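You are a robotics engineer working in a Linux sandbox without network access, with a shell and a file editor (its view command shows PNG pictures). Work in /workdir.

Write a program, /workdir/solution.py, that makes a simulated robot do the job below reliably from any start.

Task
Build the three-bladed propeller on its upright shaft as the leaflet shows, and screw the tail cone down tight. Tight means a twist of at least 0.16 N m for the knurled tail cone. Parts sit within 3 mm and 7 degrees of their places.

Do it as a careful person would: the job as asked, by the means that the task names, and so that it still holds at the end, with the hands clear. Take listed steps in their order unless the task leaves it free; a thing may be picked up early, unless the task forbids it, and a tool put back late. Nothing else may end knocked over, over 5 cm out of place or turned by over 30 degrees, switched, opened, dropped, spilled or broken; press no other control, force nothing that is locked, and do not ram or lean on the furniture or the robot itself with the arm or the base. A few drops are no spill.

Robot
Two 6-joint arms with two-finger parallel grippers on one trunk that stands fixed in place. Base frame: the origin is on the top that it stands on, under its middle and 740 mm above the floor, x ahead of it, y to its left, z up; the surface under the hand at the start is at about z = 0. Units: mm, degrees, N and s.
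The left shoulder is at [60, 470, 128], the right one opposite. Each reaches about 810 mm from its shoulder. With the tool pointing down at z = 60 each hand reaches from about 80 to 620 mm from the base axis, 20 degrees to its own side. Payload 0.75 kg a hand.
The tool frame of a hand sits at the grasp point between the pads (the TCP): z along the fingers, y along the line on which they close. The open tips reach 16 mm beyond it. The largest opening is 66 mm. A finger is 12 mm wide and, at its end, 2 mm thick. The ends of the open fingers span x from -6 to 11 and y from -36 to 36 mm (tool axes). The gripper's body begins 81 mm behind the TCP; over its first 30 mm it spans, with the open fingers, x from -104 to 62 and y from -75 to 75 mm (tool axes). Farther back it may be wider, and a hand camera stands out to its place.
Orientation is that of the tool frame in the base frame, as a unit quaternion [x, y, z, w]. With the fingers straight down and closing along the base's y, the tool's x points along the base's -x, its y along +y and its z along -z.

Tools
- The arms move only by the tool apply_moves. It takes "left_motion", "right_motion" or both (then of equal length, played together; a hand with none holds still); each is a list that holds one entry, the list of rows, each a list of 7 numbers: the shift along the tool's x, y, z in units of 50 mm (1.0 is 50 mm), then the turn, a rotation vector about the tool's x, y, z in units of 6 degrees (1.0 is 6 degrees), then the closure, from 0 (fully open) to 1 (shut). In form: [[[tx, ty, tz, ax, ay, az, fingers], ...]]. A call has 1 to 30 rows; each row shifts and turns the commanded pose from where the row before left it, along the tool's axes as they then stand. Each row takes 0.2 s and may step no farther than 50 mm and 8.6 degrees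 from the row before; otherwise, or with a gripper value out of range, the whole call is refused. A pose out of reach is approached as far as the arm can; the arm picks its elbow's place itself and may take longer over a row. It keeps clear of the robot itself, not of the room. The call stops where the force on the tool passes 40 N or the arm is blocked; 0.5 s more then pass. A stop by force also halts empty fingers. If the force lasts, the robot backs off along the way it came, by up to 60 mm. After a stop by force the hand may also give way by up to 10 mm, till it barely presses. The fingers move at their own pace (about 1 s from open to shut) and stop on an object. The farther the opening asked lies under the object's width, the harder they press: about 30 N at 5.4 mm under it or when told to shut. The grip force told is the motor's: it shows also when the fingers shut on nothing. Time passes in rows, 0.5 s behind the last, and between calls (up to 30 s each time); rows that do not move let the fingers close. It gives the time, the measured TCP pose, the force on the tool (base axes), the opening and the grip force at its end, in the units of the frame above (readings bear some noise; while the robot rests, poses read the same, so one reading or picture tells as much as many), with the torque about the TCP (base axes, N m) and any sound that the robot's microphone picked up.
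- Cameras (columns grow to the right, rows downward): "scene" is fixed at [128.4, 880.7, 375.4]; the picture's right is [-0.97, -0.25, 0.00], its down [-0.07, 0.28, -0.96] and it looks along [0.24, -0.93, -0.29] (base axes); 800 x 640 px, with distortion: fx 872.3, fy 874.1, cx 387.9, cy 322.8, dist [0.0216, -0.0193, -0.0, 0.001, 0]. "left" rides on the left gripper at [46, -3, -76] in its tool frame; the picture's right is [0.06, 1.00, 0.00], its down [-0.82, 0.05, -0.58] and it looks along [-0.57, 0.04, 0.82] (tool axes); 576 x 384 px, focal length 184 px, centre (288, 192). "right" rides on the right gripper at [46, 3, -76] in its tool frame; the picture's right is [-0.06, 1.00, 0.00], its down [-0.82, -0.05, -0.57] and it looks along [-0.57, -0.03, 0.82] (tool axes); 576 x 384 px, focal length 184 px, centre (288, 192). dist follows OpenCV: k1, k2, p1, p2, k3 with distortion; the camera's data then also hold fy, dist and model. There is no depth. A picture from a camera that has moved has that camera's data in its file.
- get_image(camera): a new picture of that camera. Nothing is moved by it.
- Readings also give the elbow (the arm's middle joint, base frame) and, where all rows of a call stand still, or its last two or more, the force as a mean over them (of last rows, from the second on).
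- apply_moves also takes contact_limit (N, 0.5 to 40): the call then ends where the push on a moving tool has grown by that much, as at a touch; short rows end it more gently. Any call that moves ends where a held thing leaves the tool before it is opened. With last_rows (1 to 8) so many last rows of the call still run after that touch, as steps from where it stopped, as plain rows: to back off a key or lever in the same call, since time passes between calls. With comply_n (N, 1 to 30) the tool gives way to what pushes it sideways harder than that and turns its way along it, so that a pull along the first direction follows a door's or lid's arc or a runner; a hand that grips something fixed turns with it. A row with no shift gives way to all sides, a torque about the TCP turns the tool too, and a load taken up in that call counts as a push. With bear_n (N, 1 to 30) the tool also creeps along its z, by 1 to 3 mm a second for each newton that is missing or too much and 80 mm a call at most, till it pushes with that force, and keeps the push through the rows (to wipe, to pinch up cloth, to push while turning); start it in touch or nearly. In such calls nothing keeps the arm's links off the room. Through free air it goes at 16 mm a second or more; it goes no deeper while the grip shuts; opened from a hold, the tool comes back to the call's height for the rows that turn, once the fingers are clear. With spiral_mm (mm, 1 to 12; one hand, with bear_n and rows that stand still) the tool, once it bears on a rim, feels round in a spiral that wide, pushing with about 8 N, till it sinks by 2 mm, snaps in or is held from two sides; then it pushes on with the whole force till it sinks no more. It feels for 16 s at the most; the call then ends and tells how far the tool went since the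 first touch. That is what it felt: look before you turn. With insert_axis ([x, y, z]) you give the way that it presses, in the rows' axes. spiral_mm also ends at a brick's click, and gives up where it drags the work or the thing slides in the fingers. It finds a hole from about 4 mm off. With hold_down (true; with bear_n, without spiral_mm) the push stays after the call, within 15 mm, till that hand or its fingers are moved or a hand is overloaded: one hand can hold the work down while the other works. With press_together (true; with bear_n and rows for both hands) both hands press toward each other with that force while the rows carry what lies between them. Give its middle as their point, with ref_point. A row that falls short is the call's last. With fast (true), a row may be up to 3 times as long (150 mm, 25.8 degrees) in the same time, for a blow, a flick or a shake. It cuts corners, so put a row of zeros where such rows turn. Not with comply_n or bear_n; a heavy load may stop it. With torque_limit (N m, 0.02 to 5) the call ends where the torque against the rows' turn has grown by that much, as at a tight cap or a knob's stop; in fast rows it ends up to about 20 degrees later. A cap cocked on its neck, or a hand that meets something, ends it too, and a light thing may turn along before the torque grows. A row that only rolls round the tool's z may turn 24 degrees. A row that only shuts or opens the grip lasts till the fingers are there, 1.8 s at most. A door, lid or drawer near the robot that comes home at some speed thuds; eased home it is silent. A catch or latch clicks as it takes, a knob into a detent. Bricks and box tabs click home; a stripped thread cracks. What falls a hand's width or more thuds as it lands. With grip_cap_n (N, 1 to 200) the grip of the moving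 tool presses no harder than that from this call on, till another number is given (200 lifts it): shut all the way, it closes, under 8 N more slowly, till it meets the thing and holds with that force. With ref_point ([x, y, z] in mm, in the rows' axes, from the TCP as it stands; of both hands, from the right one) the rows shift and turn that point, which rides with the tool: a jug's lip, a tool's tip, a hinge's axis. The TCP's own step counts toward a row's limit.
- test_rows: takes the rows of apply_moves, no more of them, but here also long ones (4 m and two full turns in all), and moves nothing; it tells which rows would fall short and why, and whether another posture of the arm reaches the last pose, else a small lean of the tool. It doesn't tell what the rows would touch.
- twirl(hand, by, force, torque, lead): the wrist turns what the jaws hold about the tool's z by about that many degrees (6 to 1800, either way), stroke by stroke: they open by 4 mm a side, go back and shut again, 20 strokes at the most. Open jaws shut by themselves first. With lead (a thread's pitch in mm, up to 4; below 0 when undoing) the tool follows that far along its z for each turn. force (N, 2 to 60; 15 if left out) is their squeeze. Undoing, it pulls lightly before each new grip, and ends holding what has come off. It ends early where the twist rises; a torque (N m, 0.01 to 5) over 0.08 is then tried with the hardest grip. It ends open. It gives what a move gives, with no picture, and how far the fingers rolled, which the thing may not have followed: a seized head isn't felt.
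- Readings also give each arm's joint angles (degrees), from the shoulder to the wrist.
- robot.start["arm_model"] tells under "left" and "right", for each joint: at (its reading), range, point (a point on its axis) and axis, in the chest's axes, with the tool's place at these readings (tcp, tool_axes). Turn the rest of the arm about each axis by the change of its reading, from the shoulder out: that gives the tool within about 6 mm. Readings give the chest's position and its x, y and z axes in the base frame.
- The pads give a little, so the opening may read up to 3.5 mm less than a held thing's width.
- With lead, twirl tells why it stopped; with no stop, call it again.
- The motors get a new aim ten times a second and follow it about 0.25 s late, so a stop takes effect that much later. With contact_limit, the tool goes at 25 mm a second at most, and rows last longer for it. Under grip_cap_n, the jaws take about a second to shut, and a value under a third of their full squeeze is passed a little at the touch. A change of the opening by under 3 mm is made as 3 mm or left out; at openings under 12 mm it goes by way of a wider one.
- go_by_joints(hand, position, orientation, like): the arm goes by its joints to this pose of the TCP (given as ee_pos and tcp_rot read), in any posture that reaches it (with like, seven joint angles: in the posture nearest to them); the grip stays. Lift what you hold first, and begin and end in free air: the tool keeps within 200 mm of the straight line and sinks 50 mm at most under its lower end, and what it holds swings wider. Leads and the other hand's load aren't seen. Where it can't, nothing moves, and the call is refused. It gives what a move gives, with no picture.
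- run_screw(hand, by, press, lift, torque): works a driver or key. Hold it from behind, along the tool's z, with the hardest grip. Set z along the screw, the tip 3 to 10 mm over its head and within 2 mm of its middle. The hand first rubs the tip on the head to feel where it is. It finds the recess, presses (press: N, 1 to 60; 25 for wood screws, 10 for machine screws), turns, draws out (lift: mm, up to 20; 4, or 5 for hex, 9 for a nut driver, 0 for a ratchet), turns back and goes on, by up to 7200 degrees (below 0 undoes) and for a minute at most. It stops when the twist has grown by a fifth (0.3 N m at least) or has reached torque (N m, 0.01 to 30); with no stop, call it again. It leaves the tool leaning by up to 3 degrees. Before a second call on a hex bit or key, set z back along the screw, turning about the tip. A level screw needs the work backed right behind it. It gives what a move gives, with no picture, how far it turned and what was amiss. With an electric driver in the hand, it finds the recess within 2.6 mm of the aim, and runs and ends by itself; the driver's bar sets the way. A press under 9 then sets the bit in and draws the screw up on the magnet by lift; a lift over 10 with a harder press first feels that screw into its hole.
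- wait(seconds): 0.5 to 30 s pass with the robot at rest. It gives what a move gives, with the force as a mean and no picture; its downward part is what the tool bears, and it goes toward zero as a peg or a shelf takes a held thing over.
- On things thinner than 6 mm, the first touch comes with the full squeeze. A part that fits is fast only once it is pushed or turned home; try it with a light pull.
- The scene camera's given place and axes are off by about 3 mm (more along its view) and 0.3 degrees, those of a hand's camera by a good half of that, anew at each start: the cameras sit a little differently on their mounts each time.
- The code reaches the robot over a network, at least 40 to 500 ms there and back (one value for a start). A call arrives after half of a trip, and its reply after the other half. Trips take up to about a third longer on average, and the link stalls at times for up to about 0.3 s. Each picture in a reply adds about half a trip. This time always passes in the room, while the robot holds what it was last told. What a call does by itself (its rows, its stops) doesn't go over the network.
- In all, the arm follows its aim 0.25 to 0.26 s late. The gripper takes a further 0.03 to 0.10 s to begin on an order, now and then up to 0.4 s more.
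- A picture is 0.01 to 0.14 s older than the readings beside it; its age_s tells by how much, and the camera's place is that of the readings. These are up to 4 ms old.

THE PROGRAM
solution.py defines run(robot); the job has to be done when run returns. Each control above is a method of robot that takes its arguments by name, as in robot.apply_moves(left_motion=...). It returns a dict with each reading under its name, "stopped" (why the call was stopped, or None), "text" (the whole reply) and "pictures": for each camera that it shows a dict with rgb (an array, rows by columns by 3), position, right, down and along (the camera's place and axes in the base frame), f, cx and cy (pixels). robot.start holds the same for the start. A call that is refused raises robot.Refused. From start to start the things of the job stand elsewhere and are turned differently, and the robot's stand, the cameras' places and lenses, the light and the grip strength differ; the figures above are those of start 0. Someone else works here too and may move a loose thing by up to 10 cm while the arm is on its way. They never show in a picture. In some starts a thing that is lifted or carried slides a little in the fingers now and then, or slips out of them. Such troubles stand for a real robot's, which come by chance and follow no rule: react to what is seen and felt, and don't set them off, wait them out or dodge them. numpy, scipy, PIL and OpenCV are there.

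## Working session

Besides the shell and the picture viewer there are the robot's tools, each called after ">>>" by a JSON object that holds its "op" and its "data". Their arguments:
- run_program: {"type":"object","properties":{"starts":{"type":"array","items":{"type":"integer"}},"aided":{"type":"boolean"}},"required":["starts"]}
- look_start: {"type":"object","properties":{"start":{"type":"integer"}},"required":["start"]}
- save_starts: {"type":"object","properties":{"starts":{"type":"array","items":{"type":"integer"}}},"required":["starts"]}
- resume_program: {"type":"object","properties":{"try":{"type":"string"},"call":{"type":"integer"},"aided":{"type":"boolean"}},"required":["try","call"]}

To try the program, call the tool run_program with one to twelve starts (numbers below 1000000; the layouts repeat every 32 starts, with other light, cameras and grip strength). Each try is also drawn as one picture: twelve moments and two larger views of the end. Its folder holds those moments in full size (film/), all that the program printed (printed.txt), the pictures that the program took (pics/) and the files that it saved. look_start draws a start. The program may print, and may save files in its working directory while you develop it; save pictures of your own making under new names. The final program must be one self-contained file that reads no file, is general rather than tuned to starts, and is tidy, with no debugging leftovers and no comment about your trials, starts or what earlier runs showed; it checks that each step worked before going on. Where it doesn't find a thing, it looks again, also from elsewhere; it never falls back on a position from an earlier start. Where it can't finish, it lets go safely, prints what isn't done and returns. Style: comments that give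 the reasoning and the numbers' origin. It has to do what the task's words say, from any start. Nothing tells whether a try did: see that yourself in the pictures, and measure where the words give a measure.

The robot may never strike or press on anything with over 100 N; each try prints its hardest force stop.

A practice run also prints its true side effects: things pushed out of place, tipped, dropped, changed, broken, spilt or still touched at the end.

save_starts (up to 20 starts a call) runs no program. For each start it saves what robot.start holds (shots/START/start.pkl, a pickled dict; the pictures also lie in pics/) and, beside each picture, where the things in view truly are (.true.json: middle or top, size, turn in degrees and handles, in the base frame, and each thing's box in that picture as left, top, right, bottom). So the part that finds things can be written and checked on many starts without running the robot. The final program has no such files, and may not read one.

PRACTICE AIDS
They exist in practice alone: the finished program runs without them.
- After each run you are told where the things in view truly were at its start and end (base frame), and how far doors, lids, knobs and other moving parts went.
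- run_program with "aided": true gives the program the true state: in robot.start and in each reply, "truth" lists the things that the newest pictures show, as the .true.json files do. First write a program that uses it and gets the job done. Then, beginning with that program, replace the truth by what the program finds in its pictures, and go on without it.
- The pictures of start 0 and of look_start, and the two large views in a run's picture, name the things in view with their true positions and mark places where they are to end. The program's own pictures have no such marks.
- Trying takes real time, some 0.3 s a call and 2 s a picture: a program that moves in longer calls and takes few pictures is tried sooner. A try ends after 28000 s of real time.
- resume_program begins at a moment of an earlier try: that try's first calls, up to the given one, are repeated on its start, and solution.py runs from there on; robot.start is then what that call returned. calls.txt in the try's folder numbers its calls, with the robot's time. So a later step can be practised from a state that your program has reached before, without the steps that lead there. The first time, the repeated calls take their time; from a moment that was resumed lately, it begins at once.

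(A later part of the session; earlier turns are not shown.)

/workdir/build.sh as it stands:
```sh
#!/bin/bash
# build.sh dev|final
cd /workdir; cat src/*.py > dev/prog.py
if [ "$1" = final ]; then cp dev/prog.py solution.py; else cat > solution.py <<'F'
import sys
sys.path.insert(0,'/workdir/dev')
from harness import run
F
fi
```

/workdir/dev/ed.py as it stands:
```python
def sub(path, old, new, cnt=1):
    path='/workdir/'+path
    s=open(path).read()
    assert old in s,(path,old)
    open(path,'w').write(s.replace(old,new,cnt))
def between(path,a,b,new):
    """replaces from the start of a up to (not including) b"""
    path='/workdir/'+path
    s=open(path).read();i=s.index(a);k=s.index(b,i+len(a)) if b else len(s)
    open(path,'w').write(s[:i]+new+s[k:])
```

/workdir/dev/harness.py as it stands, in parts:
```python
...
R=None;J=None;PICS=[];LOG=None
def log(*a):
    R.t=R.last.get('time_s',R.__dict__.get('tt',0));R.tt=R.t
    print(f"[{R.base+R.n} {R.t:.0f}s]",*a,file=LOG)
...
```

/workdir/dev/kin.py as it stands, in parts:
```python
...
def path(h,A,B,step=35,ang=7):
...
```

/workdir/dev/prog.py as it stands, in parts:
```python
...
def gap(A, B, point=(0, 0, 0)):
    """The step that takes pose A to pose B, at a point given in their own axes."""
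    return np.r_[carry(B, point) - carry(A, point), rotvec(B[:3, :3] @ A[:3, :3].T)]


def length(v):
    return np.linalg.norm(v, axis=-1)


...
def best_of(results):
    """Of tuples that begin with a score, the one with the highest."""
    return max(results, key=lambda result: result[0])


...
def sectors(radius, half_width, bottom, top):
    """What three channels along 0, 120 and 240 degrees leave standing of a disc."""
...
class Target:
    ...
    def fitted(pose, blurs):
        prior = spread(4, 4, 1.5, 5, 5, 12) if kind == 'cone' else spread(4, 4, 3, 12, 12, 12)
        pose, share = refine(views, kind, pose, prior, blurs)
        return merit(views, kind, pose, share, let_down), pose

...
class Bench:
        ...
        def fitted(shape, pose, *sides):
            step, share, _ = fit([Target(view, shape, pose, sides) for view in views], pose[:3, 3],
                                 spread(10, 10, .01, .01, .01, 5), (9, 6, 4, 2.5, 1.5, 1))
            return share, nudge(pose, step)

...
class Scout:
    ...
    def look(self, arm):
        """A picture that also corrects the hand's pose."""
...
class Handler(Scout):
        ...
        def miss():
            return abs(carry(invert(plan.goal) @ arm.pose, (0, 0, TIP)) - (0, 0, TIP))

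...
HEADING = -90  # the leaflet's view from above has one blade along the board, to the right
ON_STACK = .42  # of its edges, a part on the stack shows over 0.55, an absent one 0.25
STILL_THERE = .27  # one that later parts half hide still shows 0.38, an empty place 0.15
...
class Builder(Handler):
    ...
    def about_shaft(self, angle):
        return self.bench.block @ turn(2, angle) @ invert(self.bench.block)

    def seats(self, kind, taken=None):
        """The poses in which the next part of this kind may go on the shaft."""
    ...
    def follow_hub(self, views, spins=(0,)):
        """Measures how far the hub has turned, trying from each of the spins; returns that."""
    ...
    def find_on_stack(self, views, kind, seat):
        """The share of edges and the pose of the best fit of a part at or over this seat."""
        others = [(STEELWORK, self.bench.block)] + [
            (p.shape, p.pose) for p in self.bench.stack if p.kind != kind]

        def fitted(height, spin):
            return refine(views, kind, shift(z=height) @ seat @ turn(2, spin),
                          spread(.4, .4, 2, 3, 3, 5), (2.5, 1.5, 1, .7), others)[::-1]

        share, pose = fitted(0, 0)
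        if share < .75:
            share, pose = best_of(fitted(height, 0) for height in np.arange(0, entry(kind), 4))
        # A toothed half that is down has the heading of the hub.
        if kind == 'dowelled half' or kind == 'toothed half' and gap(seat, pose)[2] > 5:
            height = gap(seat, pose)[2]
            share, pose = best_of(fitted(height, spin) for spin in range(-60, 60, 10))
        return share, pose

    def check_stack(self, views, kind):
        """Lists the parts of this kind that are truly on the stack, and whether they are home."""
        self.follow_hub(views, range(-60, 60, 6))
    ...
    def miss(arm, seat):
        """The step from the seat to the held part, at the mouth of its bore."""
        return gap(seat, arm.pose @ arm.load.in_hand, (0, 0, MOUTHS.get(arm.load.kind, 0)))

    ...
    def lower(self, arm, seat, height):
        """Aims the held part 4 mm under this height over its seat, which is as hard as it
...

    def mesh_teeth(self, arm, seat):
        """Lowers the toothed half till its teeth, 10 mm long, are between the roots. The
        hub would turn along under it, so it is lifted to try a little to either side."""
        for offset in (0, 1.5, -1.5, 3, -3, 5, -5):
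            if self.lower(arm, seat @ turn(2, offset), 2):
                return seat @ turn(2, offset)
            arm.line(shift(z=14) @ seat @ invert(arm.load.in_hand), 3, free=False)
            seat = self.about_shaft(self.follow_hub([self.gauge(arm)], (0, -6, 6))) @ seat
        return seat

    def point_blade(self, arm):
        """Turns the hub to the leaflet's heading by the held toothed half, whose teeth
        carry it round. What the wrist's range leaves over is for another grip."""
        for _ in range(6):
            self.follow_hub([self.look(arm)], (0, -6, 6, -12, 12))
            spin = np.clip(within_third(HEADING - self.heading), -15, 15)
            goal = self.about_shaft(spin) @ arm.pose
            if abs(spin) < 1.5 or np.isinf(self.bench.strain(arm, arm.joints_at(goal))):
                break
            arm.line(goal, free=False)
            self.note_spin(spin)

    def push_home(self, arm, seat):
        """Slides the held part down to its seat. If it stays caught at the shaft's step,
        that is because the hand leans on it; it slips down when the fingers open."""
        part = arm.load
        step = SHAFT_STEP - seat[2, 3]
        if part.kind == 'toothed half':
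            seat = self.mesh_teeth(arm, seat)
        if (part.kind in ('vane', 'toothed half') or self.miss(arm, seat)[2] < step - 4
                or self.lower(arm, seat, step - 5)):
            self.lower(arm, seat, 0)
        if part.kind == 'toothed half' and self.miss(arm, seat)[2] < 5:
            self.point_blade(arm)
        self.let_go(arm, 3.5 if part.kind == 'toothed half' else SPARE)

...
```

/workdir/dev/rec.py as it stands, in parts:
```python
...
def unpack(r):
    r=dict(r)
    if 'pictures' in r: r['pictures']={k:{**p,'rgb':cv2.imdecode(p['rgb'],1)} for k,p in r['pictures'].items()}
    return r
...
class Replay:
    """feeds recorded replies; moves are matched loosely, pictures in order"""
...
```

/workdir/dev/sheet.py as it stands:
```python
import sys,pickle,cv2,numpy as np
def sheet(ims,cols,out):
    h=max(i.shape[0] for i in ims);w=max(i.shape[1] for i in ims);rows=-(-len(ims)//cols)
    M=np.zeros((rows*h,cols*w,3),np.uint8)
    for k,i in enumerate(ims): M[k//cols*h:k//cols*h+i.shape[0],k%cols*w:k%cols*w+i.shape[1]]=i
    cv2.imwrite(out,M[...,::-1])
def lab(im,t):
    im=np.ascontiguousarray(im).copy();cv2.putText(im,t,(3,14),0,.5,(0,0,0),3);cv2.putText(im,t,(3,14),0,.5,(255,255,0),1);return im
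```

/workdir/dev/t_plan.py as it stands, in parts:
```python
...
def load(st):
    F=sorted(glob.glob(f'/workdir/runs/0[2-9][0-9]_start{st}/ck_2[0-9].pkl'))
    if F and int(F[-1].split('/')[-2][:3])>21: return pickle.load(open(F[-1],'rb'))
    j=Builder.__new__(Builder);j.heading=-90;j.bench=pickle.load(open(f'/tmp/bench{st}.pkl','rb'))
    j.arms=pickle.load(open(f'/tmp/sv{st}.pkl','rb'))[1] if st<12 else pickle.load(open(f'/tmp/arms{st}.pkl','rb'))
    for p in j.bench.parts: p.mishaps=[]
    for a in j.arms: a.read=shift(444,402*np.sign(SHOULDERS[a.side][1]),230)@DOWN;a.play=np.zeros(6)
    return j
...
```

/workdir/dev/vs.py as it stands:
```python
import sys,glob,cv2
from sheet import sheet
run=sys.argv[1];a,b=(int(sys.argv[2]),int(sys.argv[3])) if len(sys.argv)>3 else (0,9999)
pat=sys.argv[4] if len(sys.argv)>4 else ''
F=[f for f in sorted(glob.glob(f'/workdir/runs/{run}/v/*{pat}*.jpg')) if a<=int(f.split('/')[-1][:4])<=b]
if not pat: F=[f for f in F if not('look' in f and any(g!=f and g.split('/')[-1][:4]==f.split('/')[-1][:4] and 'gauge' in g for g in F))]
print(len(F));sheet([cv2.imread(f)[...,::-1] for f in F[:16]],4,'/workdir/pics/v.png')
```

```bash
cd /workdir; cat dev/rec.py; cat dev/t_hub.py; cat src/f_work.py
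```

```text
import pickle,cv2,numpy as np,time
def pack(r):
    r=dict(r)
    if 'pictures' in r: r['pictures']={k:{**p,'rgb':cv2.imencode('.png',p['rgb'])[1]} for k,p in r['pictures'].items()}
    return r
def unpack(r):
    r=dict(r)
    if 'pictures' in r: r['pictures']={k:{**p,'rgb':cv2.imdecode(p['rgb'],1)} for k,p in r['pictures'].items()}
    return r
class Rec:
    def __init__(s,robot):
        s.robot=robot;s.start=robot.start;s.Refused=robot.Refused;s.f=open('rec.pkl','wb');s.n=0;s.last=robot.start;s.wall=0;pickle.dump(('start',{},pack(robot.start)),s.f)
    def __getattr__(s,name):
        def call(**kw):
            t=time.time();r=getattr(s.robot,name)(**kw);s.wall+=time.time()-t;s.n+=1;s.last=r;pickle.dump((name,kw,pack(r)),s.f);s.f.flush();return r
        return call
def load(run):
    f=open(f'/workdir/runs/{run}/rec.pkl','rb');L=[]
    while True:
        try: L.append(pickle.load(f))
        except EOFError: return L
class End(BaseException): pass
class Replay:
    """feeds recorded replies; moves are matched loosely, pictures in order"""
    class Refused(Exception): pass
    def __init__(s,run,n=0): s.L=load(run);s.start=unpack(s.L[0][2]);s.n=n;s.last=s.start;s.wall=0
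    def __getattr__(s,name):
        def call(**kw):
            if s.n+1>=len(s.L): raise End()
            if name=='get_image':
                while s.L[s.n+1][0]!=name:
                    s.n+=1
                    if s.n+1>=len(s.L): raise End()
            elif s.L[s.n+1][0]=='get_image':
                return [r for k,_,r in s.L[:s.n+1] if k!='get_image'][-1]
            s.n+=1;s.last=unpack(s.L[s.n][2]);return s.last
        return call
# replays hub steps; notes each follow_hub update with its information
import sys,pickle,glob,io,contextlib,re
import prog,rec
from prog import *
def one(run):
    out=[];R=rec.Replay(run);f0,fit0=Builder.follow_hub,prog.fit;S={}
    def fit_(*a,**k):
        r=fit0(*a,**k);S['fit']=r;return r
    def f(j,views,spins=(0,)):
        r=f0(j,views,spins);who=sys._getframe(1).f_code.co_name
        load=next((a.load for a in j.arms if a.load),None)
        if r: out.append((run,R.n,who,load and load.kind,load and round(load.in_hand[0,0]),sum(p.kind=='vane' and p.in_hand is None for p in j.bench.stack),r,j.heading,S['fit'][1],S['fit'][2][5,5]))
        return r
    Builder.follow_hub=f;prog.fit=fit_
    for n,kind in re.findall(r'CHECKPOINT (\d+) (vane|toothed half)',open(f'/workdir/runs/{run}/log.txt').read()):
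        j=pickle.load(open(f'/workdir/runs/{run}/ck_{n}.pkl','rb'));R.n=int(n);S.clear()
        for a in j.arms:a.robot=R
        j.check_stack=lambda v,k:j.follow_hub(v,range(-18,19,6))
        try: j.advance(kind)
        except (rec.End,Trouble): pass
    Builder.follow_hub=f0;prog.fit=fit0
    return out
if __name__=='__main__':
    from multiprocessing import Pool
    cv2.setNumThreads(1)
    with Pool(2) as p: res=sum(p.map(one,sorted(f.split('/')[-1] for r in sys.argv[1:] for f in glob.glob(f'/workdir/runs/{r}_start*'))),[])
    pickle.dump(res,open('/tmp/hub.pkl','wb'))
# ------------------------------------------------------------ taking and leaving parts

class Handler(Scout):
    """Picks parts up and sets them down."""

    def pick(self, planner, arm):
        """Takes a loose part, in the way that is best after a closer look. Returns False
        if this arm turns out to have no way."""
        part, kind = planner.part, planner.part.kind
        self.make_way(arm)
        plan = planner.allowed_pick(arm)
        if plan is not None:
            arm.grip(WIDEST)
            views = self.look_around(arm, plan.goal @ shift(z=-BACK_OFF),
                                     3 if kind in ('toothed half', 'cone') else 1)
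            self.sight(part, views)
            plan = planner.allowed_pick(arm)
        if plan is None:
            return False
        part.mishaps.append((arm, plan.goal))  # till the part is seen to come along
        self.close_in(plan, views)
        self.take_hold(arm, part)
        arm.line(shift(z=30) @ arm.pose, 6)
        self.gauge(arm)
        part.anchor = part.in_hand
        part.mishaps.clear()
        return True

    def close_in(self, plan, views):
        """Brings the open fingers round the part, watching it on the way."""
        arm, part, kind = plan.arm, plan.part, plan.part.kind
        spare = opening(self.bench, kind, plan.goal, self.bench.obstacles([part]))[1]
        arm.grip(GRIPS[kind].half + spare)
        self.go(arm, plan.goal @ shift(z=-24))

        def miss():
            return abs(carry(invert(plan.goal) @ arm.pose, (0, 0, TIP)) - (0, 0, TIP))

        for close in (False, True, True):
            views.insert(0, self.look(arm))
            part.pose, _ = refine(views, kind, part.pose, spread(1, 1, .5, 1, 1, 2),
                                  (2, 1.3, 1, .7))
            pose, share = refine(views[:1], kind, part.pose, spread(.5, .5, .5, 1, 1, 1),
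                                 (1.5, 1, .7))
            if merit(views[:1], kind, pose, share, self.bench.let_down) < CONVINCING[kind] - .1:
                raise Trouble(f'the {kind} has moved')
            if (miss() < (1.3, 2, 1.3)).all():
                break
            if not close and spare < SPARE:
                arm.settle(plan.goal @ shift(z=-14), across=1, height=3)
            if not close:
                arm.line(plan.goal @ shift(z=-1.5), 5)
            arm.settle(plan.goal, across=1, height=1, rounds=5)
        if (miss() > (4, spare + 1, 5.5)).any():
            raise Trouble(f'the fingers do not get round the {kind}')

    @staticmethod
    def take_hold(arm, part):
        """Shuts the fingers, which centres the part between them."""
        ways, held = GRIPS[part.kind], invert(arm.pose) @ part.pose
        arm.grip(0)
        if abs(arm.half - ways.half) > 2.5:
            raise Trouble(f'the fingers missed the {part.kind}')
        if part.kind == 'vane':  # the pads also square the root up
            face = held[:3, abs(held[1, :3]).argmax()]
            held = nudge(held, np.r_[0, 0, 0, np.cross(face, (0, np.sign(face[1]), 0)) / DEG])
        part.in_hand = part.anchor = shift(y=-carry(held, ways.point)[1]) @ held
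        arm.load = part

    @staticmethod
    def let_go(arm, spare=SPARE):
        part = arm.load
        arm.ease()
        part.pose = arm.pose @ part.in_hand
        part.in_hand = arm.load = None
        arm.grip(GRIPS[part.kind].half + spare)

    def rise(self, arm):
        """Goes up till the hand and its load are over all that stands near."""
        low = carry(arm.pose, [(0, 0, TIP)])
        if arm.load is not None:
            low = np.vstack([low, carry(arm.pose @ arm.load.in_hand, arm.load.shape.hull)])
        points = self.bench.obstacles()
        top = points[length((points - low[0])[:, :2]) < 70, 2].max(initial=BLOCK_TOP)
        # The arm ends up to 10 mm short when it lifts.
        lift = min(top, 160) + 20 - low[:, 2].min()
        if lift > 5:
            arm.lift(lift)

    def set_down(self, arm, rest):
        """Lowers the held part till it touches, and leaves it there."""
        part = arm.load

        def goal():
            for _ in range(8):
                costs, places = rate_rest(self.bench, arm, part, rest, invert(part.in_hand)[None])
                pose = self.bench.let_down(part.kind, places[0]) @ invert(part.in_hand)
                if np.isfinite(costs[0]) and arm.allowed(pose):
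                    return pose
            raise Trouble(f'no way to set the {part.kind} down')

        self.go(arm, shift(z=35) @ goal())
        self.gauge(arm)
        self.release_at(arm, goal())
        part.pose = shift(*gap(rest, part.pose)[:2]) @ rest

    def release_at(self, arm, goal):
        arm.line(shift(z=4) @ goal, 6)
        arm.line(shift(z=-2) @ goal, 2, free=False)
        self.let_go(arm)
        if abs(arm.pose[2, 1]) > .3:  # one finger is partly under the part
            arm.line(arm.pose @ shift(z=-20), 5)
        self.rise(arm)
        arm.grip(WIDEST)

    def put_aside(self, arm):
        """Sets the held part down at a free spot, however askew it hangs in the fingers."""
        part = arm.load
        hands = np.array([turn(2, heading) @ turn(1, lean) @ DOWN
                          for heading in range(0, 360, 30) for lean in range(-60, 61, 20)])
        rests = np.array(resting_places(self.bench, part, hands @ part.in_hand))
        goals = rests @ invert(part.in_hand)
        # The fingertips may reach lower than the part does, which then drops that far.
        drops = np.maximum(3 - self.bench.headroom(goals, WIDEST), 0)
        goals[:, 2, 3] += drops
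        costs = (self.rate_lookouts(arm, shift(z=35) @ goals) + drops / 3
                 + self.bench.strain(arm, arm.joints_at(goals))
                 + angle_between(rests[:, :3, 2], UP) / 15)
        self.go(arm, shift(z=35) @ goals[costs.argmin()])
        self.release_at(arm, goals[costs.argmin()])

    def withdraw(self, arm):
        """Frees a hand from a step that failed."""
        part = arm.load
        arm.ease()
        if part is not None and (part.fitted or arm.half < 1.5):
            part.in_hand = arm.load = None
        if arm.load is None:
            arm.grip(max(arm.half, WIDEST * (1 - arm.closure)) + SPARE * (arm.closure == 1))
        self.rise(arm)
        if arm.load is not None:
            self.put_aside(arm)
```

```bash
cd /workdir; cat src/e_job.py
```

```text
# ------------------------------------------------------------------- moving and seeing

# Tool places (x, distance from the middle line, pitch) from which the camera covers the
# table in three strips; it sees little more than 30 degrees fore and aft.
SURVEY = np.array([(420, 270, -10), (420, 80, -10), (330, 70, 0), (250, 60, 20),
                   (290, 220, 28), (360, 270, 5)])
# Added to those in turn while a part stays missing, to look behind things and farther out.
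OTHER_SURVEYS = ((0, 0, 0), (20, 70, 8), (-40, 25, 5), (30, 160, 0))
SURVEY_HEIGHT = 200
PARKED = (444, 402, 230)
# How far the shoulder lifts and the elbow folds to take the hand over what is in its way.
ARCS = ((0, 0), (4, 0), (8, 0), (12, 3), (18, 6), (24, 12), (32, 20))
STOCK = {'bearing': 1, 'washer': 1, 'dowelled half': 1, 'vane': 3, 'toothed half': 1,
         'cone': 1}  # in the leaflet's order


class Scout:
    """Moves the hands about the table and keeps track of what lies on it."""

    def __init__(self, robot):
        self.bench = Bench()
        self.arms = [Arm(robot, side) for side in SHOULDERS]
        self.disproved = []  # kinds and places at which a close look found nothing
        self.stray_limit = 1000  # square mm; see Bench.stray_area

    def travel(self, arm, joints):
        """Goes to these joint angles by the lowest arc that keeps clear of everything. A
        steep one first goes straight up, and comes straight down at the end."""
        points = self.bench.obstacles()
        start, load, best = arm.joints, arm.load, None
        if load is not None:
            bounds = box(*zip(load.shape.hull.min(0), load.shape.hull.max(0)))
            load_planes = planes_of(carry(load.in_hand, bounds))
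        t = np.linspace(0, 1, 26)[:, None]
        for (lift, fold), steep in itertools.product(ARCS, (0, .2)):
            arc = np.minimum(1, 5 * np.minimum(t, 1 - t)) * (0, -lift, fold, 0, 0, 0)
            path = start + ramp(t, steep, 1 - steep) * (joints - start) + arc
            poses = nudge(tool_pose(arm.side, path), arm.drift.error(path))
            room = self.bench.room(poses, arm.half, points)
            if load is not None:
                corners = carry(poses @ load.in_hand, load.shape.hull)
                room = np.minimum.reduce([
                    room, (corners[..., 2] - self.bench.ground(corners)).min(1),
                    self.bench.before_leaflet(corners).min(1),
                    [(carry(invert(T), points) @ load_planes[:, :3].T
                      + load_planes[:, 3]).max(1).min() for T in poses]])
            # The arm sags and lags by over a centimetre on its way, less near the ends.
            away = np.minimum(*(length(poses[:, :3, 3] - poses[end, :3, 3]) for end in (0, -1)))
            spare = (room - np.minimum(20, min(room[0], room[-1], 10) - 1 + away / 4)).min()
            if best is None or spare > best[0]:
                best = spare, path, poses
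            if spare >= 0:
                break
        _, path, poses = best
        steps = np.array([gap(a, b) for a, b in zip(poses, poses[1:])])
        rows = np.r_[0, np.maximum(length(steps[:, :3]) / 30, length(steps[:, 3:]) / 7).cumsum()]
        at = np.linspace(0, rows[-1], int(rows[-1]) + 2)[1:]
        arm.play = np.zeros(6)
        arm.drive(np.array([np.interp(at, rows, q) for q in path.T]).T)
        arm.catch_up()

    def go(self, arm, pose):
        self.travel(arm, arm.joints_at(pose))

    def park(self, arm):
        x, y, z = PARKED
        place = shift(x, y * np.sign(SHOULDERS[arm.side][1]), z)
        if length(arm.read[:3, 3] - place[:3, 3]) > 30:
            self.travel(arm, joints_for(arm.side, place @ DOWN))

    def make_way(self, arm):
        """Only one hand is over the table at a time."""
        for other in self.arms:
            if other is not arm:
                self.park(other)

    def sweep(self, arm, take, offset):
        """Takes pictures of the arm's half of the table."""
        pictures = []
        self.make_way(arm)
        if arm.load is None:
            arm.grip(WIDEST)
        for x, y, pitch in SURVEY + offset:
            place = shift(x, y * np.sign(SHOULDERS[arm.side][1]), SURVEY_HEIGHT)
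            self.travel(arm, joints_for(arm.side, place @ DOWN @ turn(1, pitch)))
            pictures.append(take(arm))
        return pictures

    def first_survey(self):
        """Calibrates both cameras and finds the board, the leaflet and the parts."""
        for offset in OTHER_SURVEYS:
            pictures = {arm: self.sweep(arm, Arm.picture, offset) for arm in self.arms}
            for arm in self.arms:
                arm.calibrate(pictures[arm])
            block = Bench.find_block([arm.view(p) for arm in self.arms for p in pictures[arm]])
            if block is not None:
                break
        else:
            raise Trouble('the blue block is not to be seen')
        self.bench.board = self.bench.block = block
        self.bench.sill = block[1, 3] - SILL
        views = []
        for arm in self.arms:
            self.balance(arm, pictures[arm])
            own = [arm.view(p) for p in pictures[arm]]
            # The views nearest the block go first, while the drift is still unknown.
            for view in sorted(own, key=lambda v: length(v.eye - block[:3, 3])):
                arm.locate(view, self.bench.landmarks(view))
            views += own
        self.bench.find_leaflet(views)
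        for view in views:
            self.bench.cover_leaflet(view)
        self.take_stock(views)

    def balance(self, arm, pictures):
        """Sets the camera's colour balance by the board's wood."""
        grid = np.stack(np.mgrid[-80:130:6, -250:250:6, BOARD_TOP:BOARD_TOP + 1], -1)
        points = carry(self.bench.board, grid.reshape(-1, 3))
        wood = []
        for view in map(arm.view, pictures):
            pixels = sample(view.raw, view.project(points))[view.shows(points)]
            wood.append(pixels[pixels.max(1) < 250] + 1.)
        wood = np.concatenate(wood)
        arm.gain = np.exp((.17, 0, -.3) - np.median(np.log(wood / wood[:, 1:2]), 0))

    def survey(self, number):
        """Finds the loose parts anew, from other places for each number."""
        offset = OTHER_SURVEYS[number % len(OTHER_SURVEYS)]
        arms = sorted(self.arms, key=lambda arm: abs(arm.read[1, 3]))  # the nearer one first
        self.take_stock([view for arm in arms for view in self.sweep(arm, self.look, offset)])

    def spots(self, views, colour):
        """Places where several square centimetres have a part's colour, largest first."""
        found = []
        for view in views:
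            mask = np.uint8(view.colour(colour) > .5) & view.free
            if colour == 'brass':  # sheen would cut a blade in two
                mask = cv2.morphologyEx(mask, cv2.MORPH_CLOSE, np.ones((9, 9), np.uint8))
            mask = cv2.morphologyEx(mask, cv2.MORPH_OPEN, np.ones((4, 4), np.uint8))
            _, _, stats, centres = cv2.connectedComponentsWithStats(mask)
            for pixels, centre in zip(stats[1:, cv2.CC_STAT_AREA], centres[1:]):
                spot = view.on_level(centre, self.bench.ground(view.on_level(centre, 20)) + 12)
                area = pixels * (view.depth(spot) / view.focal) ** 2
                on_robot = length((ROBOT_POINTS - spot)[:, :2]).min() < 20 or spot[0] < 50
                if (100 < area < 6000 and length(spot - view.eye) < 420 and not on_robot
                        and self.bench.before_leaflet(spot) > 0):
                    found.append((area, spot))
        spots = []
        for _, spot in sorted(found, key=lambda f: -f[0]):
            if all(length(spot - other) > 25 for other in spots):
                spots.append(spot)
        return spots

    def take_stock(self, views):
        """Tells the loose parts apart and shares the places out among them."""
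        before, parts = self.bench.parts, self.bench.stack
        wanted = [k for k in STOCK if sum(p.kind == k for p in parts) < STOCK[k]]
        for view in views:
            view.cover(STEELWORK.solids, self.bench.block)
            for part in parts:
                view.cover(part.shape.solids, part.pose, 3)
        guesses = []
        for colour in dict.fromkeys(COLOURS[kind] for kind in wanted):
            for spot in self.spots(views, colour)[:10]:
                around = spot + box((-25, 0, 25), (-25, 0, 25), (0,))
                near = sorted((v for v in views if v.shows(around).sum() > 3),
                              key=lambda v: length(spot - v.eye) / v.shows(around).mean() ** 2)
                for kind in wanted:
                    if near and COLOURS[kind] == colour:
                        score, pose = recognise(near[:3], kind, spot, self.bench.let_down)
                        guess = Part(kind, pose, score)
                        guess.score -= .2 * sum(k == kind and length(at - guess.middle) < 25
                                                for k, at in self.disproved)
                        guesses.append(guess)
        for guess in sorted(guesses, key=lambda g: -g.score):
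            if (sum(p.kind == guess.kind for p in parts) < STOCK[guess.kind]
                    and guess.score > CONVINCING[guess.kind] - .2
                    and all(length(p.middle - guess.middle) > 26 for p in parts)):
                guess.mishaps = [mishap for p in before for mishap in p.mishaps
                                 if p.kind == guess.kind and length(p.middle - guess.middle) < 25]
                parts.append(guess)
        self.bench.parts = parts

    def look(self, arm):
        """A picture that also corrects the hand's pose."""
        view = arm.view(arm.picture())
        free, tool = view.free, view.pose @ invert(arm.mount)
        for part in self.bench.parts:
            if part.in_hand is None or part is arm.load:
                view.cover(part.shape.solids,
                           part.pose if part.in_hand is None else tool @ part.in_hand, 3)
        self.bench.cover_leaflet(view)
        if self.bench.stray_area(view) > self.stray_limit:
            self.seek_board(arm)
            raise Trouble('the board is not where it was')
        if self.bench.stack and length((view.eye - self.bench.block[:3, 3])[:2]) < 130:
            self.bench.follow_block(view)
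        arm.locate(view, self.bench.landmarks(view))
        view.free = free
        self.bench.cover_leaflet(view)
        return view

    def seek_board(self, arm):
        """Goes straight up, as the shaft may now be anywhere, and looks for the block."""
        before = self.bench.block
        if arm.pose[2, 3] < SURVEY_HEIGHT - 10:
            arm.line(shift(z=SURVEY_HEIGHT - arm.pose[2, 3]) @ arm.pose, 10)
        self.bench.follow_board([arm.view(p) for p in self.sweep(arm, Arm.picture, 0)])
        if length(gap(before, self.bench.block)) < 5:  # something else has those colours
            self.stray_limit *= 2

    def rate_lookouts(self, arm, poses):
        room = self.bench.room(poses, arm.half, self.bench.obstacles())
        return self.bench.strain(arm, arm.joints_at(poses)) + tightness(room - 12)

    def look_around(self, arm, pose, count=1):
        """Views from the pose and from count places beside it. Those tell depth, and the
        lower ones look in at 40 degrees, from where the hub's teeth show."""
        offsets = ((75, 0, 5), (0, 100, -5), (0, -100, -5), (0, 70, -40), (0, -70, -40))
        asides = np.array([pose @ shift(*offset) for offset in offsets])
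        costs = self.rate_lookouts(arm, asides) + (0, 0, 0, 5, 5)
        views = []
        for place in [asides[i] for i in costs.argsort()[:count] if costs[i] < np.inf] + [pose]:
            self.go(arm, place)
            views.insert(0, self.look(arm))
        return views

    def look_at(self, point, count):
        """Close views of a point, by the arm that gets there with the most ease."""
        ways = list(itertools.product(range(0, 360, 30), (0, 20, 40), (55, 90, 140)))
        poses = np.array([shift(*point) @ turn(2, heading) @ turn(1, -lean) @ DOWN
                          @ shift(z=-distance) for heading, lean, distance in ways])
        costs = np.array([self.rate_lookouts(arm, poses)
                          + length(arm.joints_at(poses) - arm.joints) / 80
                          + length(arm.pose[:3, 3] - point) / 100 for arm in self.arms])
        costs += [lean / 30 + distance / 25 for _, lean, distance in ways]
        if not np.isfinite(costs.min()):
            raise Trouble('a part lies where no hand gets near it')
        which, way = np.unravel_index(costs.argmin(), costs.shape)
        self.make_way(self.arms[which])
        self.arms[which].grip(WIDEST)
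        return self.look_around(self.arms[which], poses[way], count)

    def sight(self, part, views):
        """Measures anew how a loose part lies."""
        kind = part.kind

        def fitted(step):
            pose, share = refine(views, kind, shift(*step) @ part.pose, spread(2, 2, 2, 6, 6, 6))
            return merit(views, kind, pose, share, self.bench.let_down), pose

        # A cone that mirrors the table can escape the stencils.
        steps = (-8, 0, 8) if kind == 'cone' else (0,)
        score, pose = best_of([*map(fitted, box(steps, steps, (0,))),
                               recognise(views, kind, part.middle, self.bench.let_down)])
        if score < CONVINCING[kind]:
            self.disproved.append((kind, part.middle))
            raise Trouble(f'the {kind} is not where it was')
        if kind == 'cone' and angle_between(pose[:3, 2], UP) < 10:
            # From above it barely shows, so it helps to know that it stands flat.
            pose, _ = refine(views, kind, self.bench.let_down(kind, shift(*pose[:3, 3])),
                             spread(2, 2, .3, .3, .3, .1))
        part.pose, part.score = pose, score

    def gauge(self, arm, pressed=False):
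        """Measures how the held part sits in the fingers, where it may slide and pivot."""
        part, view = arm.load, self.look(arm)
        if arm.half < GRIPS[part.kind].half - 3:
            raise Trouble(f'the {part.kind} has slipped')
        least = .6 * min(part.score, CONVINCING[part.kind])
        pose, view.pose = view.pose, arm.mount
        blockers = [(STEELWORK, arm.mount @ invert(pose) @ self.bench.block)]
        part.in_hand, part.score, part.anchor = find_in_hand(
            view, part.kind, part.anchor, GRIPS[part.kind].point, arm.pose[2, :3], pressed,
            blockers)
        view.pose = pose
        # No slide or pivot explains the picture, and it isn't that the shaft hides the part.
        if part.score < least and not (pressed or part.fitted):
            raise Trouble(f'the {part.kind} hangs askew in the fingers')
        return view
```

```bash
cd /workdir; cat > dev/t_vane.py <<'E'
import re,glob,sys,numpy as np
rows=[]
for f in sorted(sum((glob.glob(f'/workdir/runs/{r}_start*/log.txt') for r in sys.argv[1:]),[])):
    L=open(f).read().split('\n');seg=None
    for l in L:
        if 'CHECKPOINT' in l:
            seg=[] if l.endswith('vane') else None
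        if seg is not None:
            seg.append(l)
            if '] stack' in l:
                m=[np.array(re.search(r'miss \[(.*)\]',x).group(1).split(),float) for x in seg if '] miss' in x]
                h=[float(re.search(r'hub (\S+)',x).group(1)) for x in seg if '] hub' in x]
                pl=[x for x in seg if 'PLAN' in x]
                if len(m)>2 and h: rows.append((f.split('/')[-2],l.split()[0],h[-1],m[-3],m[-1],pl[-1].split()[5] if pl else ''))
                seg=None
h=np.array([r[2] for r in rows]);print(len(h),np.percentile(abs(h),[50,75,90,95,99]))
print('end z',np.percentile([r[4][2] for r in rows],[1,10,50,90,95,99]))
for r in rows:
    if abs(r[2])>4 or r[4][2]>1.8: print(*r)
E
python3 dev/t_vane.py 031 033 034 036
```

```text
145 [ 1.3    2.5    5.06   6.38  10.552]
end z [-2.012 -0.4    1.1    2.76   3.56   5.556]
031_start64 [280 2.0 [-0.6  0.6  2.2 -0.1 -0.1  0.5] [ 0.4  0.1  2.  -0.5 -0.4  0.8] right
031_start65 [354 -5.4 [ 1.1  1.1  3.6  0.8 -0.5 -0. ] [ 0.8  0.6  4.1 -0.2 -0.8 -0.3] right
031_start66 [291 4.8 [-0.6 -0.1  2.6  0.4 -0.3  0.1] [-0.4  0.8  1.3  0.7 -1.   1.3] right
031_start67 [371 7.7 [-0.8  0.2  6.5 -0.5 -0.   0. ] [ 2.8 -0.8  4.5 -3.2  1.4 -0.8] left
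031_start70 [263 3.2 [-1.4 -0.2  2.7  0.5 -0.2  0.1] [-0.3  1.8  2.1  0.6 -0.1  0.6] right
031_start71 [308 6.4 [ 1.   0.9  3.2  0.7 -0.2  0.2] [ 0.4  0.6  3.1  0.7 -0.4  0.2] right
031_start72 [381 -5.3 [ 1.2  1.1  2.1  0.6  0.  -0.8] [ 0.8  0.6  0.6 -0.5  0.4 -0.1] left
031_start72 [469 4.2 [-0.6 -0.4 -0.4  0.3  1.3  2.9] [-0.  -0.5 -0.3 -0.7 -0.6 -0.1] left
031_start74 [313 -4.6 [ 1.2 -0.8  2.7 -0.3 -0.5  0.1] [ 0.7 -1.2  2.2 -0.6 -0.7 -0.1] left
031_start76 [310 6.4 [-0.  -0.1  3.7  0.6 -0.1 -0. ] [ 0.1  0.1  1.3 -0.2 -0.5  0.2] right
031_start76 [366 -4.2 [ 1.  -1.1  6.   0.6 -0.6 -0.4] [ 2.3  1.   3.4 -3.2 -1.9  1.1] right
033_start78 [349 5.1 [ 0.  -0.1  6.4 -2.7  0.9  0.2] [-0.1 -0.2  1.5  0.3 -0.5 -0. ] right
033_start79 [256 5.0 [-1.4 -0.6  0.9  1.7  0.6 -0.1] [-0.4 -1.4  1.4 -0.7 -1.1 -0.1] left
033_start81 [312 -5.1 [ 1.6  0.1  2.7  0.4 -0.5 -0.3] [ 1.6  1.4  2.4 -0.7 -1.9 -0.3] right
033_start82 [271 0.5 [ 1.2  1.1  2.   0.5 -0.1 -0.2] [ 1.2  2.8  2.   1.2 -0.6  1.9] right
033_start83 [298 5.2 [-0.3 -0.6  3.5 -2.4  1.3  0.3] [ 0.  -0.1 -0.3  0.9 -0.6  0.7] right
033_start85 [421 8.6 [ 0.6 -1.3  2.6 -2.7  0.5 -0.4] [ 1.1  0.   2.   0.3 -0.5  0. ] right
033_start86 [219 0.6 [ 0.3 -0.1  3.  -0.5 -0.2 -0.4] [ 1.  -1.4  2.1 -0.9 -0.9  0.3] left
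033_start86 [364 3.7 [ 0.3 -0.1  3.1 -0.5 -0.4  0.1] [-0.1 -1.2  2.3 -0.3 -0.7  0.2] left
033_start87 [434 5.5 [-1.1  0.3  7.3  0.7 -0.1 -0.4] [ 3.8 -1.5 13.4 -4.2 -5.8 -0.3] right
034_start87 [244 -0.8 [-1.1 -0.8  1.8 -1.9  0.8  1.2] [-0.3 -0.5  2.2  2.   0.6 -0.2] right
034_start91 [224 6.3 [ 1.5  0.6  4.9  0.6 -0.1  0.1] [ 1.8  0.8  5.6  2.2 -1.3  0.3] right
034_start93 [291 -3.4 [ 1.1  0.8  2.8  0.4 -0.4 -0.2] [ 1.   1.   2.7  0.2 -0.3 -0.9] right
034_start94 [370 0.5 [ 0.4  0.3  6.  -1.3  0.  -0.7] [ 0.1  1.3  2.   1.2 -0.6 -1.5] right
034_start94 [463 1.4 [ 0.2 -0.4  3.  -0.5 -0.2 -0.1] [-0.  -1.1  2.9 -0.7  0.3 -0.1] left
034_start96 [221 3.7 [-0.   1.1  2.5  0.5 -0.4  0. ] [ 0.5  0.8  1.9  0.2 -0.7  3.9] right
034_start97 [339 -1.6 [-1.1 -0.8  3.8  0.7  0.7  0. ] [-0.7  0.1  3.  -0.8  0.8 -0.7] right
034_start99 [248 0.2 [ 0.6  0.9  3.2  0.5 -0.3  0.1] [ 0.1  1.2  2.   0.3 -0.3  1.5] right
034_start99 [293 1.4 [ 0.4 -0.5  2.5 -0.6 -0.3 -0. ] [ 0.2 -0.7  2.4 -0.4  0.1  0.2] left
036_start100 [335 -0.4 [-0.7 -0.6  4.1 -1.8  0.6 -0.3] [-0.4  0.4  1.9  0.4  0.4  0.5] right
036_start102 [251 2.6 [-0.7  1.5  2.9  0.8  0.   0.2] [-0.4  2.   2.1  0.6 -0.2  0.6] right
036_start102 [352 4.8 [ 0.9 -0.8  3.2 -0.8 -0.1  0.4] [ 2.7 -1.2  3.2  0.2 -0.4 -0.4] left
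036_start102 [417 13.2 [ 0.2 -0.6  5.3 -0.7 -0.6  0.1] [ 0.2 -3.   5.5 -1.3 -0.6 -0.3] left
036_start103 [189 8.3 [ 0.6 -1.1  3.8 -0.8 -0.7  0.2] [-0.2 -1.   3.4 -0.8 -0.5  0. ] left
036_start103 [231 3.7 [ 0.8  0.9  2.9  0.3 -0.4  0.1] [-0.5  1.3  2.4  0.4  0.1  0.4] right
036_start104 [189 0.2 [-1.  -0.2  3.2 -0.4  0.2  0.5] [-1.7 -1.2  1.9 -2.2 -0.6  1.6] left
036_start104 [227 -1.3 [-0.2 -1.1  2.2 -1.9  0.8 -0.4] [ 0.6  0.3  1.9  0.5 -0.1  0.6] right
036_start105 [223 -1.4 [0.6 1.4 2.7 1.4 0.3 0.3] [ 0.6  0.5  2.2 -1.1 -0.1 -0.2] left
036_start106 [190 0.4 [-0.   0.1  3.2 -0.3 -0.4 -0.4] [ 0.  -0.1  1.9  0.1 -1.1 -0.5] left
036_start106 [233 2.1 [ 1.1  0.6  3.   0.6 -0.5  0.3] [ 1.5  0.6  2.8  0.4 -0.5  0.6] right
036_start106 [281 9.6 [-0.  -1.1  3.7 -0.4 -0.3  0.3] [-0.  -1.6  3.6 -1.6 -0.7 -0.3] left
036_start107 [243 0.4 [-0.4 -0.4  4.1 -0.6 -0.4 -0. ] [-0.3  0.3  3.7  4.7 -0.7  0.9] left
036_start109 [242 11.3 [ 0.1  0.1  4.6  0.5 -0.5 -0.2] [-1.8  3.   4.5 -0.8 -1.  -1.8] right
```

```bash
cd /workdir; cp -r src bak/c10a; cat > /tmp/e.py <<'E'
import sys;sys.path.insert(0,'/workdir/dev')
from ed import *
sub('src/g_build.py','''            share, pose = best_of(fitted(height, spin) for spin in range(-60, 60, 10))
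        return share, pose
''','''            share, pose = best_of(fitted(height, spin) for spin in range(-60, 60, 10))
        if kind == 'vane' and share < .6:  # over the sectors it can swing till it meets the boss
            share, pose = best_of([(share, pose), *(fitted(4, s) for s in range(-21, 22, 6))])
        return share, pose
''')
sub('src/g_build.py','''    def mesh_teeth(self, arm, seat):
''','''    def sink_root(self, arm, seat):
        """Lowers a vane till its root is between the sectors. It lands on one if the hub has
        turned along with the hand, by 3 degrees for a mm, and is then turned after it."""
        for _ in range(3):
            if self.lower(arm, seat, 0):
                break
            seat = self.about_shaft(self.follow_hub([self.look(arm)], NEAR_SPINS)) @ seat

    def mesh_teeth(self, arm, seat):
''')
sub('src/g_build.py','''        if part.kind == 'toothed half':
            seat = self.mesh_teeth(arm, seat)
        if (part.kind in ('vane', 'toothed half') or self.miss(arm, seat)[2] < step - 4
                or self.lower(arm, seat, step - 5)):
            self.lower(arm, seat, 0)
        if part.kind == 'toothed half' and self.miss(arm, seat)[2] < 5:
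            self.point_blade(arm)
''','''        if part.kind == 'vane':
            self.sink_root(arm, seat)
        elif part.kind == 'toothed half':
            seat = self.mesh_teeth(arm, seat)
            self.lower(arm, seat, 0)
            if self.miss(arm, seat)[2] < 5:
                self.point_blade(arm)
        elif self.miss(arm, seat)[2] < step - 4 or self.lower(arm, seat, step - 5):
            self.lower(arm, seat, 0)
''')
sub('src/g_build.py','''self.follow_hub([self.look(arm)], (0, -6, 6, -12, 12))''','''self.follow_hub([self.look(arm)], NEAR_SPINS)''')
sub('src/g_build.py','''ON_STACK = .42''','''NEAR_SPINS = (0, -6, 6, -12, 12)  # as far as a hand that works on the hub turns it
ON_STACK = .42''')
E
python3 /tmp/e.py; ./build.sh dev; grep -n "CHECKPOINT" runs/036_start109/log.txt runs/036_start106/log.txt runs/036_start102/log.txt runs/036_start103/log.txt | grep -E "vane|recover" | cut -c1-90
cat > dev/t_swing.py <<'E'
# replays the stack check after each vane; prints shares for each seat
import sys,pickle,glob,re
import prog,rec
from prog import *
def one(run):
    out=[];R=rec.Replay(run);log=open(f'/workdir/runs/{run}/log.txt').read()
    for n in re.findall(r'\[(\d+) \d+s\] stack \[(?:\(.vane|\])',log):
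        n=int(n)
        try: j=pickle.load(open(f'/workdir/runs/{run}/ck_{n}.pkl','rb'))
        except OSError: continue
        if not j.hub or any(p.kind=='toothed half' for p in j.hub): continue
        views=[]
        for k in (n,n-2):
            if R.L[k][0]!='get_image': continue
            side=R.L[k][1]['camera'];arm=[a for a in j.arms if a.side==side][0]
            r=rec.unpack(R.L[k][2])
            class F:
                get_image=staticmethod(lambda camera:r)
            arm.robot=F
            try: views.append(j.look(arm))
            except Exception as e: pass
        if not views: continue
        for seat in j.seats('vane',()):
            sh,pose=j.find_on_stack(views,'vane',seat)
            there=any(length((p.pose-seat)[:2,3])<8 for p in j.bench.stack if p.kind=='vane')
            out.append((run,n,there,round(sh,2),gap(seat,pose).round(1)))
    return out
if __name__=='__main__':
    from multiprocessing import Pool
    cv2.setNumThreads(1)
    with Pool(2) as p: res=sum(p.map(one,sorted(f.split('/')[-1] for r in sys.argv[1:] for f in glob.glob(f'/workdir/runs/{r}*'))),[])
    for t in (0,1): print(t,len([r for r in res if r[2]==t]),np.percentile([r[3] for r in res if r[2]==t],[0,5,50,95,100]))
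    for r in res:
        if (r[2] and (r[3]<.56 or r[4][2]>2.5)) or (not r[2] and r[3]>.33): print(*r)
E
cd dev; export OMP_NUM_THREADS=1 OPENBLAS_NUM_THREADS=1; time python3 t_swing.py 036_ 034_
```

```text
runs/036_start109/log.txt:85:[143 229s] CHECKPOINT 143 vane
runs/036_start109/log.txt:111:[181 287s] CHECKPOINT 181 vane
runs/036_start109/log.txt:147:[242 382s] CHECKPOINT 242 recover
runs/036_start109/log.txt:157:[275 382s] CHECKPOINT 275 vane
runs/036_start109/log.txt:185:[329 532s] CHECKPOINT 329 vane
runs/036_start109/log.txt:188:[329 532s] CHECKPOINT 329 recover
runs/036_start109/log.txt:198:[362 532s] CHECKPOINT 362 vane
runs/036_start109/log.txt:201:[371 532s] CHECKPOINT 371 recover
runs/036_start109/log.txt:211:[405 532s] CHECKPOINT 405 vane
runs/036_start109/log.txt:215:[411 532s] CHECKPOINT 411 recover
runs/036_start109/log.txt:225:[445 532s] CHECKPOINT 445 vane
runs/036_start109/log.txt:230:[451 532s] CHECKPOINT 451 recover
runs/036_start109/log.txt:239:[484 532s] CHECKPOINT 484 vane
runs/036_start109/log.txt:242:[484 532s] CHECKPOINT 484 recover
runs/036_start109/log.txt:251:[518 532s] CHECKPOINT 518 vane
runs/036_start109/log.txt:254:[518 532s] CHECKPOINT 518 recover
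runs/036_start109/log.txt:263:[552 532s] CHECKPOINT 552 vane
runs/036_start106/log.txt:87:[146 255s] CHECKPOINT 146 vane
runs/036_start106/log.txt:114:[190 322s] CHECKPOINT 190 vane
runs/036_start106/log.txt:142:[233 397s] CHECKPOINT 233 vane
runs/036_start106/log.txt:172:[281 491s] CHECKPOINT 281 vane
runs/036_start102/log.txt:76:[125 220s] CHECKPOINT 125 recover
runs/036_start102/log.txt:112:[199 337s] CHECKPOINT 199 vane
runs/036_start102/log.txt:143:[251 425s] CHECKPOINT 251 vane
runs/036_start102/log.txt:154:[268 474s] CHECKPOINT 268 recover
runs/036_start102/log.txt:165:[304 474s] CHECKPOINT 304 vane
runs/036_start102/log.txt:195:[352 600s] CHECKPOINT 352 vane
runs/036_start102/log.txt:206:[370 636s] CHECKPOINT 370 vane
runs/036_start103/log.txt:85:[143 258s] CHECKPOINT 143 vane
runs/036_start103/log.txt:113:[189 340s] CHECKPOINT 189 vane
runs/036_start103/log.txt:139:[231 426s] CHECKPOINT 231 vane
0 75 [0.13 0.14 0.21 0.27 0.68]
1 147 [0.43 0.57 0.7  0.76 0.79]
034_start91 263 True 0.49 [-0.1  0.6  0.5 -0.2  2.6  1.5]
034_start97 339 True 0.43 [-0.1  0.3  1.2  1.6  3.1  1.8]
036_start101 237 True 0.55 [-0.6  0.1  1.   3.8 -2.  -0.8]
036_start102 352 True 0.67 [ 0.9  0.   4.   5.   0.3 -2.7]
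036_start102 417 True 0.68 [ 0.7  0.4  5.  -2.9 -4.8 -7.8]
036_start106 281 True 0.69 [ 0.6 -0.2  3.9 -4.2 -3.6  1.9]
036_start107 195 True 0.47 [-0.2  0.3  0.9 -1.   5.  -1.2]
036_start109 242 False 0.56 [  0.1  -0.3   4.9  -4.1   2.1 -12.5]
036_start109 329 False 0.68 [  0.6  -0.1   3.9  -4.5   1.7 -12.6]
real	0m23.140s
user	0m42.877s
sys	0m1.466s
```

```bash
cd /workdir; awk -F'[][ ]' '$2>=398 && $2<=490' runs/036_start102/log.txt | cut -c1-170; awk -F'[][ ]' '$2>=330 && $2<=345' runs/034_start97/log.txt | cut -c1-170
```

```text
[398 675s] gauge 0.71 [ 5.   0.1 10.6] [-0.7  0.5 -0.4]
[398 675s] hub 0.0 -> -85.5
[398 675s] miss [ 0.4  0.1 17.9 -0.8 -0.3 -0.3]
[399 705s] miss [-0.2 -0.3 17.  -1.  -0.2 -0.4]
[400 706s] miss [-0.2 -0.2 13.8 -0.6 -0.  -0.4]
[401 708s] miss [ 0.2  0.1  8.5 -0.   0.2 -0.3]
[402 709s] miss [ 0.3  0.4  6.1  0.2  0.4 -0.3]
[403 709s] gauge 0.78 [ 5.   0.1 10.6] [-0.7  0.4 -0.3]
[403 709s] miss [ 0.7  0.   6.5  0.2  0.3 -0.5]
[404 712s] miss [ 0.2 -0.6  5.3 -0.7 -0.6  0.1]
[406 718s] miss [-0.4 -2.3  5.4 -1.2 -0.3 -0.1]
[409 718s] gauge 0.77 [ 5.   0.2 10.5] [-0.6  0.6 -0.2]
[409 718s] miss [ 0.2 -3.   5.5 -1.3 -0.6 -0.3]
[417 718s] hub 13.2 -> -72.3
[417 718s] on_stack vane 0.70 [ 0.4  0.2  0.6  3.4 -0.5 -2.4]
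[417 718s] on_stack vane 0.73 [ 0.3 -0.6  1.3 -2.3  3.5  0.7]
[417 718s] on_stack vane 0.47 [-0.2 -0.1  2.8  4.9 -4.6 -4.3]
[417 718s] stack [('vane', True), ('vane', True), ('vane', True)]
[417 718s] CHECKPOINT 417 toothed half
[418 718s] === PLAN toothed half left cost 8.7 at [493.  32.   8.] lean 25 grip 30
[425 718s] sight toothed half 1.15 [492.6  31.6   8.2] tilt 19.6 xhead -0.7 zhead -1
[426 718s] === PLAN toothed half left cost 4.4 at [493.  32.   8.] lean 25 grip 30
[432 765s] grip left 0 -> 25.8 32.9
[434 765s] gauge 0.78 [-1.2 -0.2 19. ] [0. 0. 0.]
[434 765s] picked True lean 25 grip 29
[434 765s] start_on
[437 765s] gauge 0.74 [-1.6 -0.2 19.2] [-0.1 -0.9  0. ]
[444 765s] gauge 0.77 [-1.5 -0.1 18.9] [-0.2 -1.3 -0.2]
[444 765s] hub -0.3 -> -72.6
[444 765s] miss [-0.3  0.5 29.2  0.  -0.3  0.5]
[445 788s] miss [ 0.8 -0.1 28.9 -0.1 -0.7  0.6]
[446 790s] miss [ 0.7 -0.  26.5  0.1 -0.6  0.5]
[447 791s] miss [ 0.4  0.  21.5  0.4  0.1  0.5]
[448 793s] miss [ 0.6  0.3 18.8  0.7  0.1  0.6]
[449 794s] miss [-0.7  1.1 12.6  1.4  1.   0.4]
[450 794s] gauge 0.73 [-1.4 -0.2 18.9] [ 0.1 -1.1  0.1]
[450 794s] miss [-0.5  0.8 13.   0.9  0.9  0.4]
[451 797s] miss [-0.  -0.3  3.9 -0.3 -0.2  0.3]
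[452 797s] gauge 0.73 [-1.4 -0.1 18.9] [-0.7 -1.1 -0.3]
[452 797s] miss [ 0.4 -0.5  4.1  0.1  0.6  0.1]
[453 800s] miss [ 0.3 -0.4  0.4 -0.2  0.1 -0.1]
[454 800s] gauge 0.74 [-1.4 -0.1 18.9] [-0.7 -1.  -0.3]
[454 800s] miss [ 0.4 -0.6  0.9 -0.4  0.2 -0.1]
[455 800s] hub 0.1 -> -72.6
[457 800s] hub 0.6 -> -87.0
[459 800s] hub 0.2 -> -89.8
[467 800s] hub 0.3 -> -89.5
[467 800s] on_stack toothed half 0.58 [ 0.5 -0.1  1.   0.   0.9 -2.9]
[467 800s] stack [('toot', True)]
[467 800s] CHECKPOINT 467 cone
[468 800s] === PLAN cone left cost 18.0 at [438. 174.  31.] lean 4 grip 110
[476 800s] sight cone 0.66 [437.6 173.8  32. ] tilt 106.6 xhead 65.3 zhead -112
[477 800s] === PLAN cone left cost 17.7 at [438. 174.  32.] lean 3 grip 110
[484 858s] grip left 0 -> 15.3 33.3
[486 858s] gauge 0.67 [10.4  0.1  6.8] [0. 0. 0.]
[486 858s] picked True lean 3 grip 112
[486 858s] set_down [190.  108.3  19.7] tilt 106.0 xhead 90.0 zhead -90
[489 858s] gauge 0.50 [10.3  0.3  7. ] [-0.2 -0.6 -0.3]
[330 588s] miss [-0.2 -0.1  1.7  0.4 -0.2 -0.1]
[331 588s] gauge 0.62 [ 3.4  0.2 12.8] [-0.7 -0.1  0.5]
[331 588s] miss [-0.7  0.1  3.  -0.8  0.8 -0.7]
[339 588s] hub -1.6 -> -91.2
[339 588s] on_stack vane 0.73 [ 1.1  0.5  0.2  2.6 -1.3  0.5]
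[339 588s] on_stack vane 0.44 [-0.3  0.2  1.5  2.1  3.6  0.9]
[339 588s] on_stack vane 0.71 [ 0.4 -0.3  0.2 -2.5 -2.   0.5]
[339 588s] stack [('vane', True), ('vane', True), ('vane', True)]
[339 588s] CHECKPOINT 339 toothed half
[341 588s] === PLAN toothed half left cost 0.4 at [431. 110.  13.] lean 1 grip 0
```

```bash
cd /workdir; for k in bearing washer "dowelled half" "vane" "toothed half" cone; do echo "$k: $(cat runs/0{27,28,29,31,33,34,36}_start*/log.txt | grep "on_stack $k" | sed "s/.*on_stack $k //" | awk '{printf "%.2f\n", int($1*25)/25}' | sort -n | uniq -c | awk '{printf "%s:%s ",$2,$1}')"; done; python3 dev/vs.py 034_start97 335 339
```

```text
bearing: 0.12:3 0.64:2 0.68:21 0.72:53 0.76:3 0.80:1 
washer: 0.64:1 0.68:1 0.72:18 0.76:32 0.80:23 0.84:6 
dowelled half: 0.12:4 0.16:1 0.28:1 0.48:10 0.52:10 0.56:12 0.60:24 0.64:30 0.68:8 
vane: 0.04:1 0.08:26 0.12:56 0.16:99 0.20:106 0.24:26 0.28:7 0.32:7 0.36:1 0.44:3 0.48:4 0.52:12 0.56:33 0.60:65 0.64:93 0.68:158 0.72:133 0.76:28 
toothed half: 0.20:2 0.24:2 0.32:2 0.36:3 0.40:2 0.52:6 0.56:17 0.60:19 0.64:21 0.68:13 0.72:5 
cone: 0.04:1 0.08:4 0.12:6 0.16:12 0.28:1 
4
```

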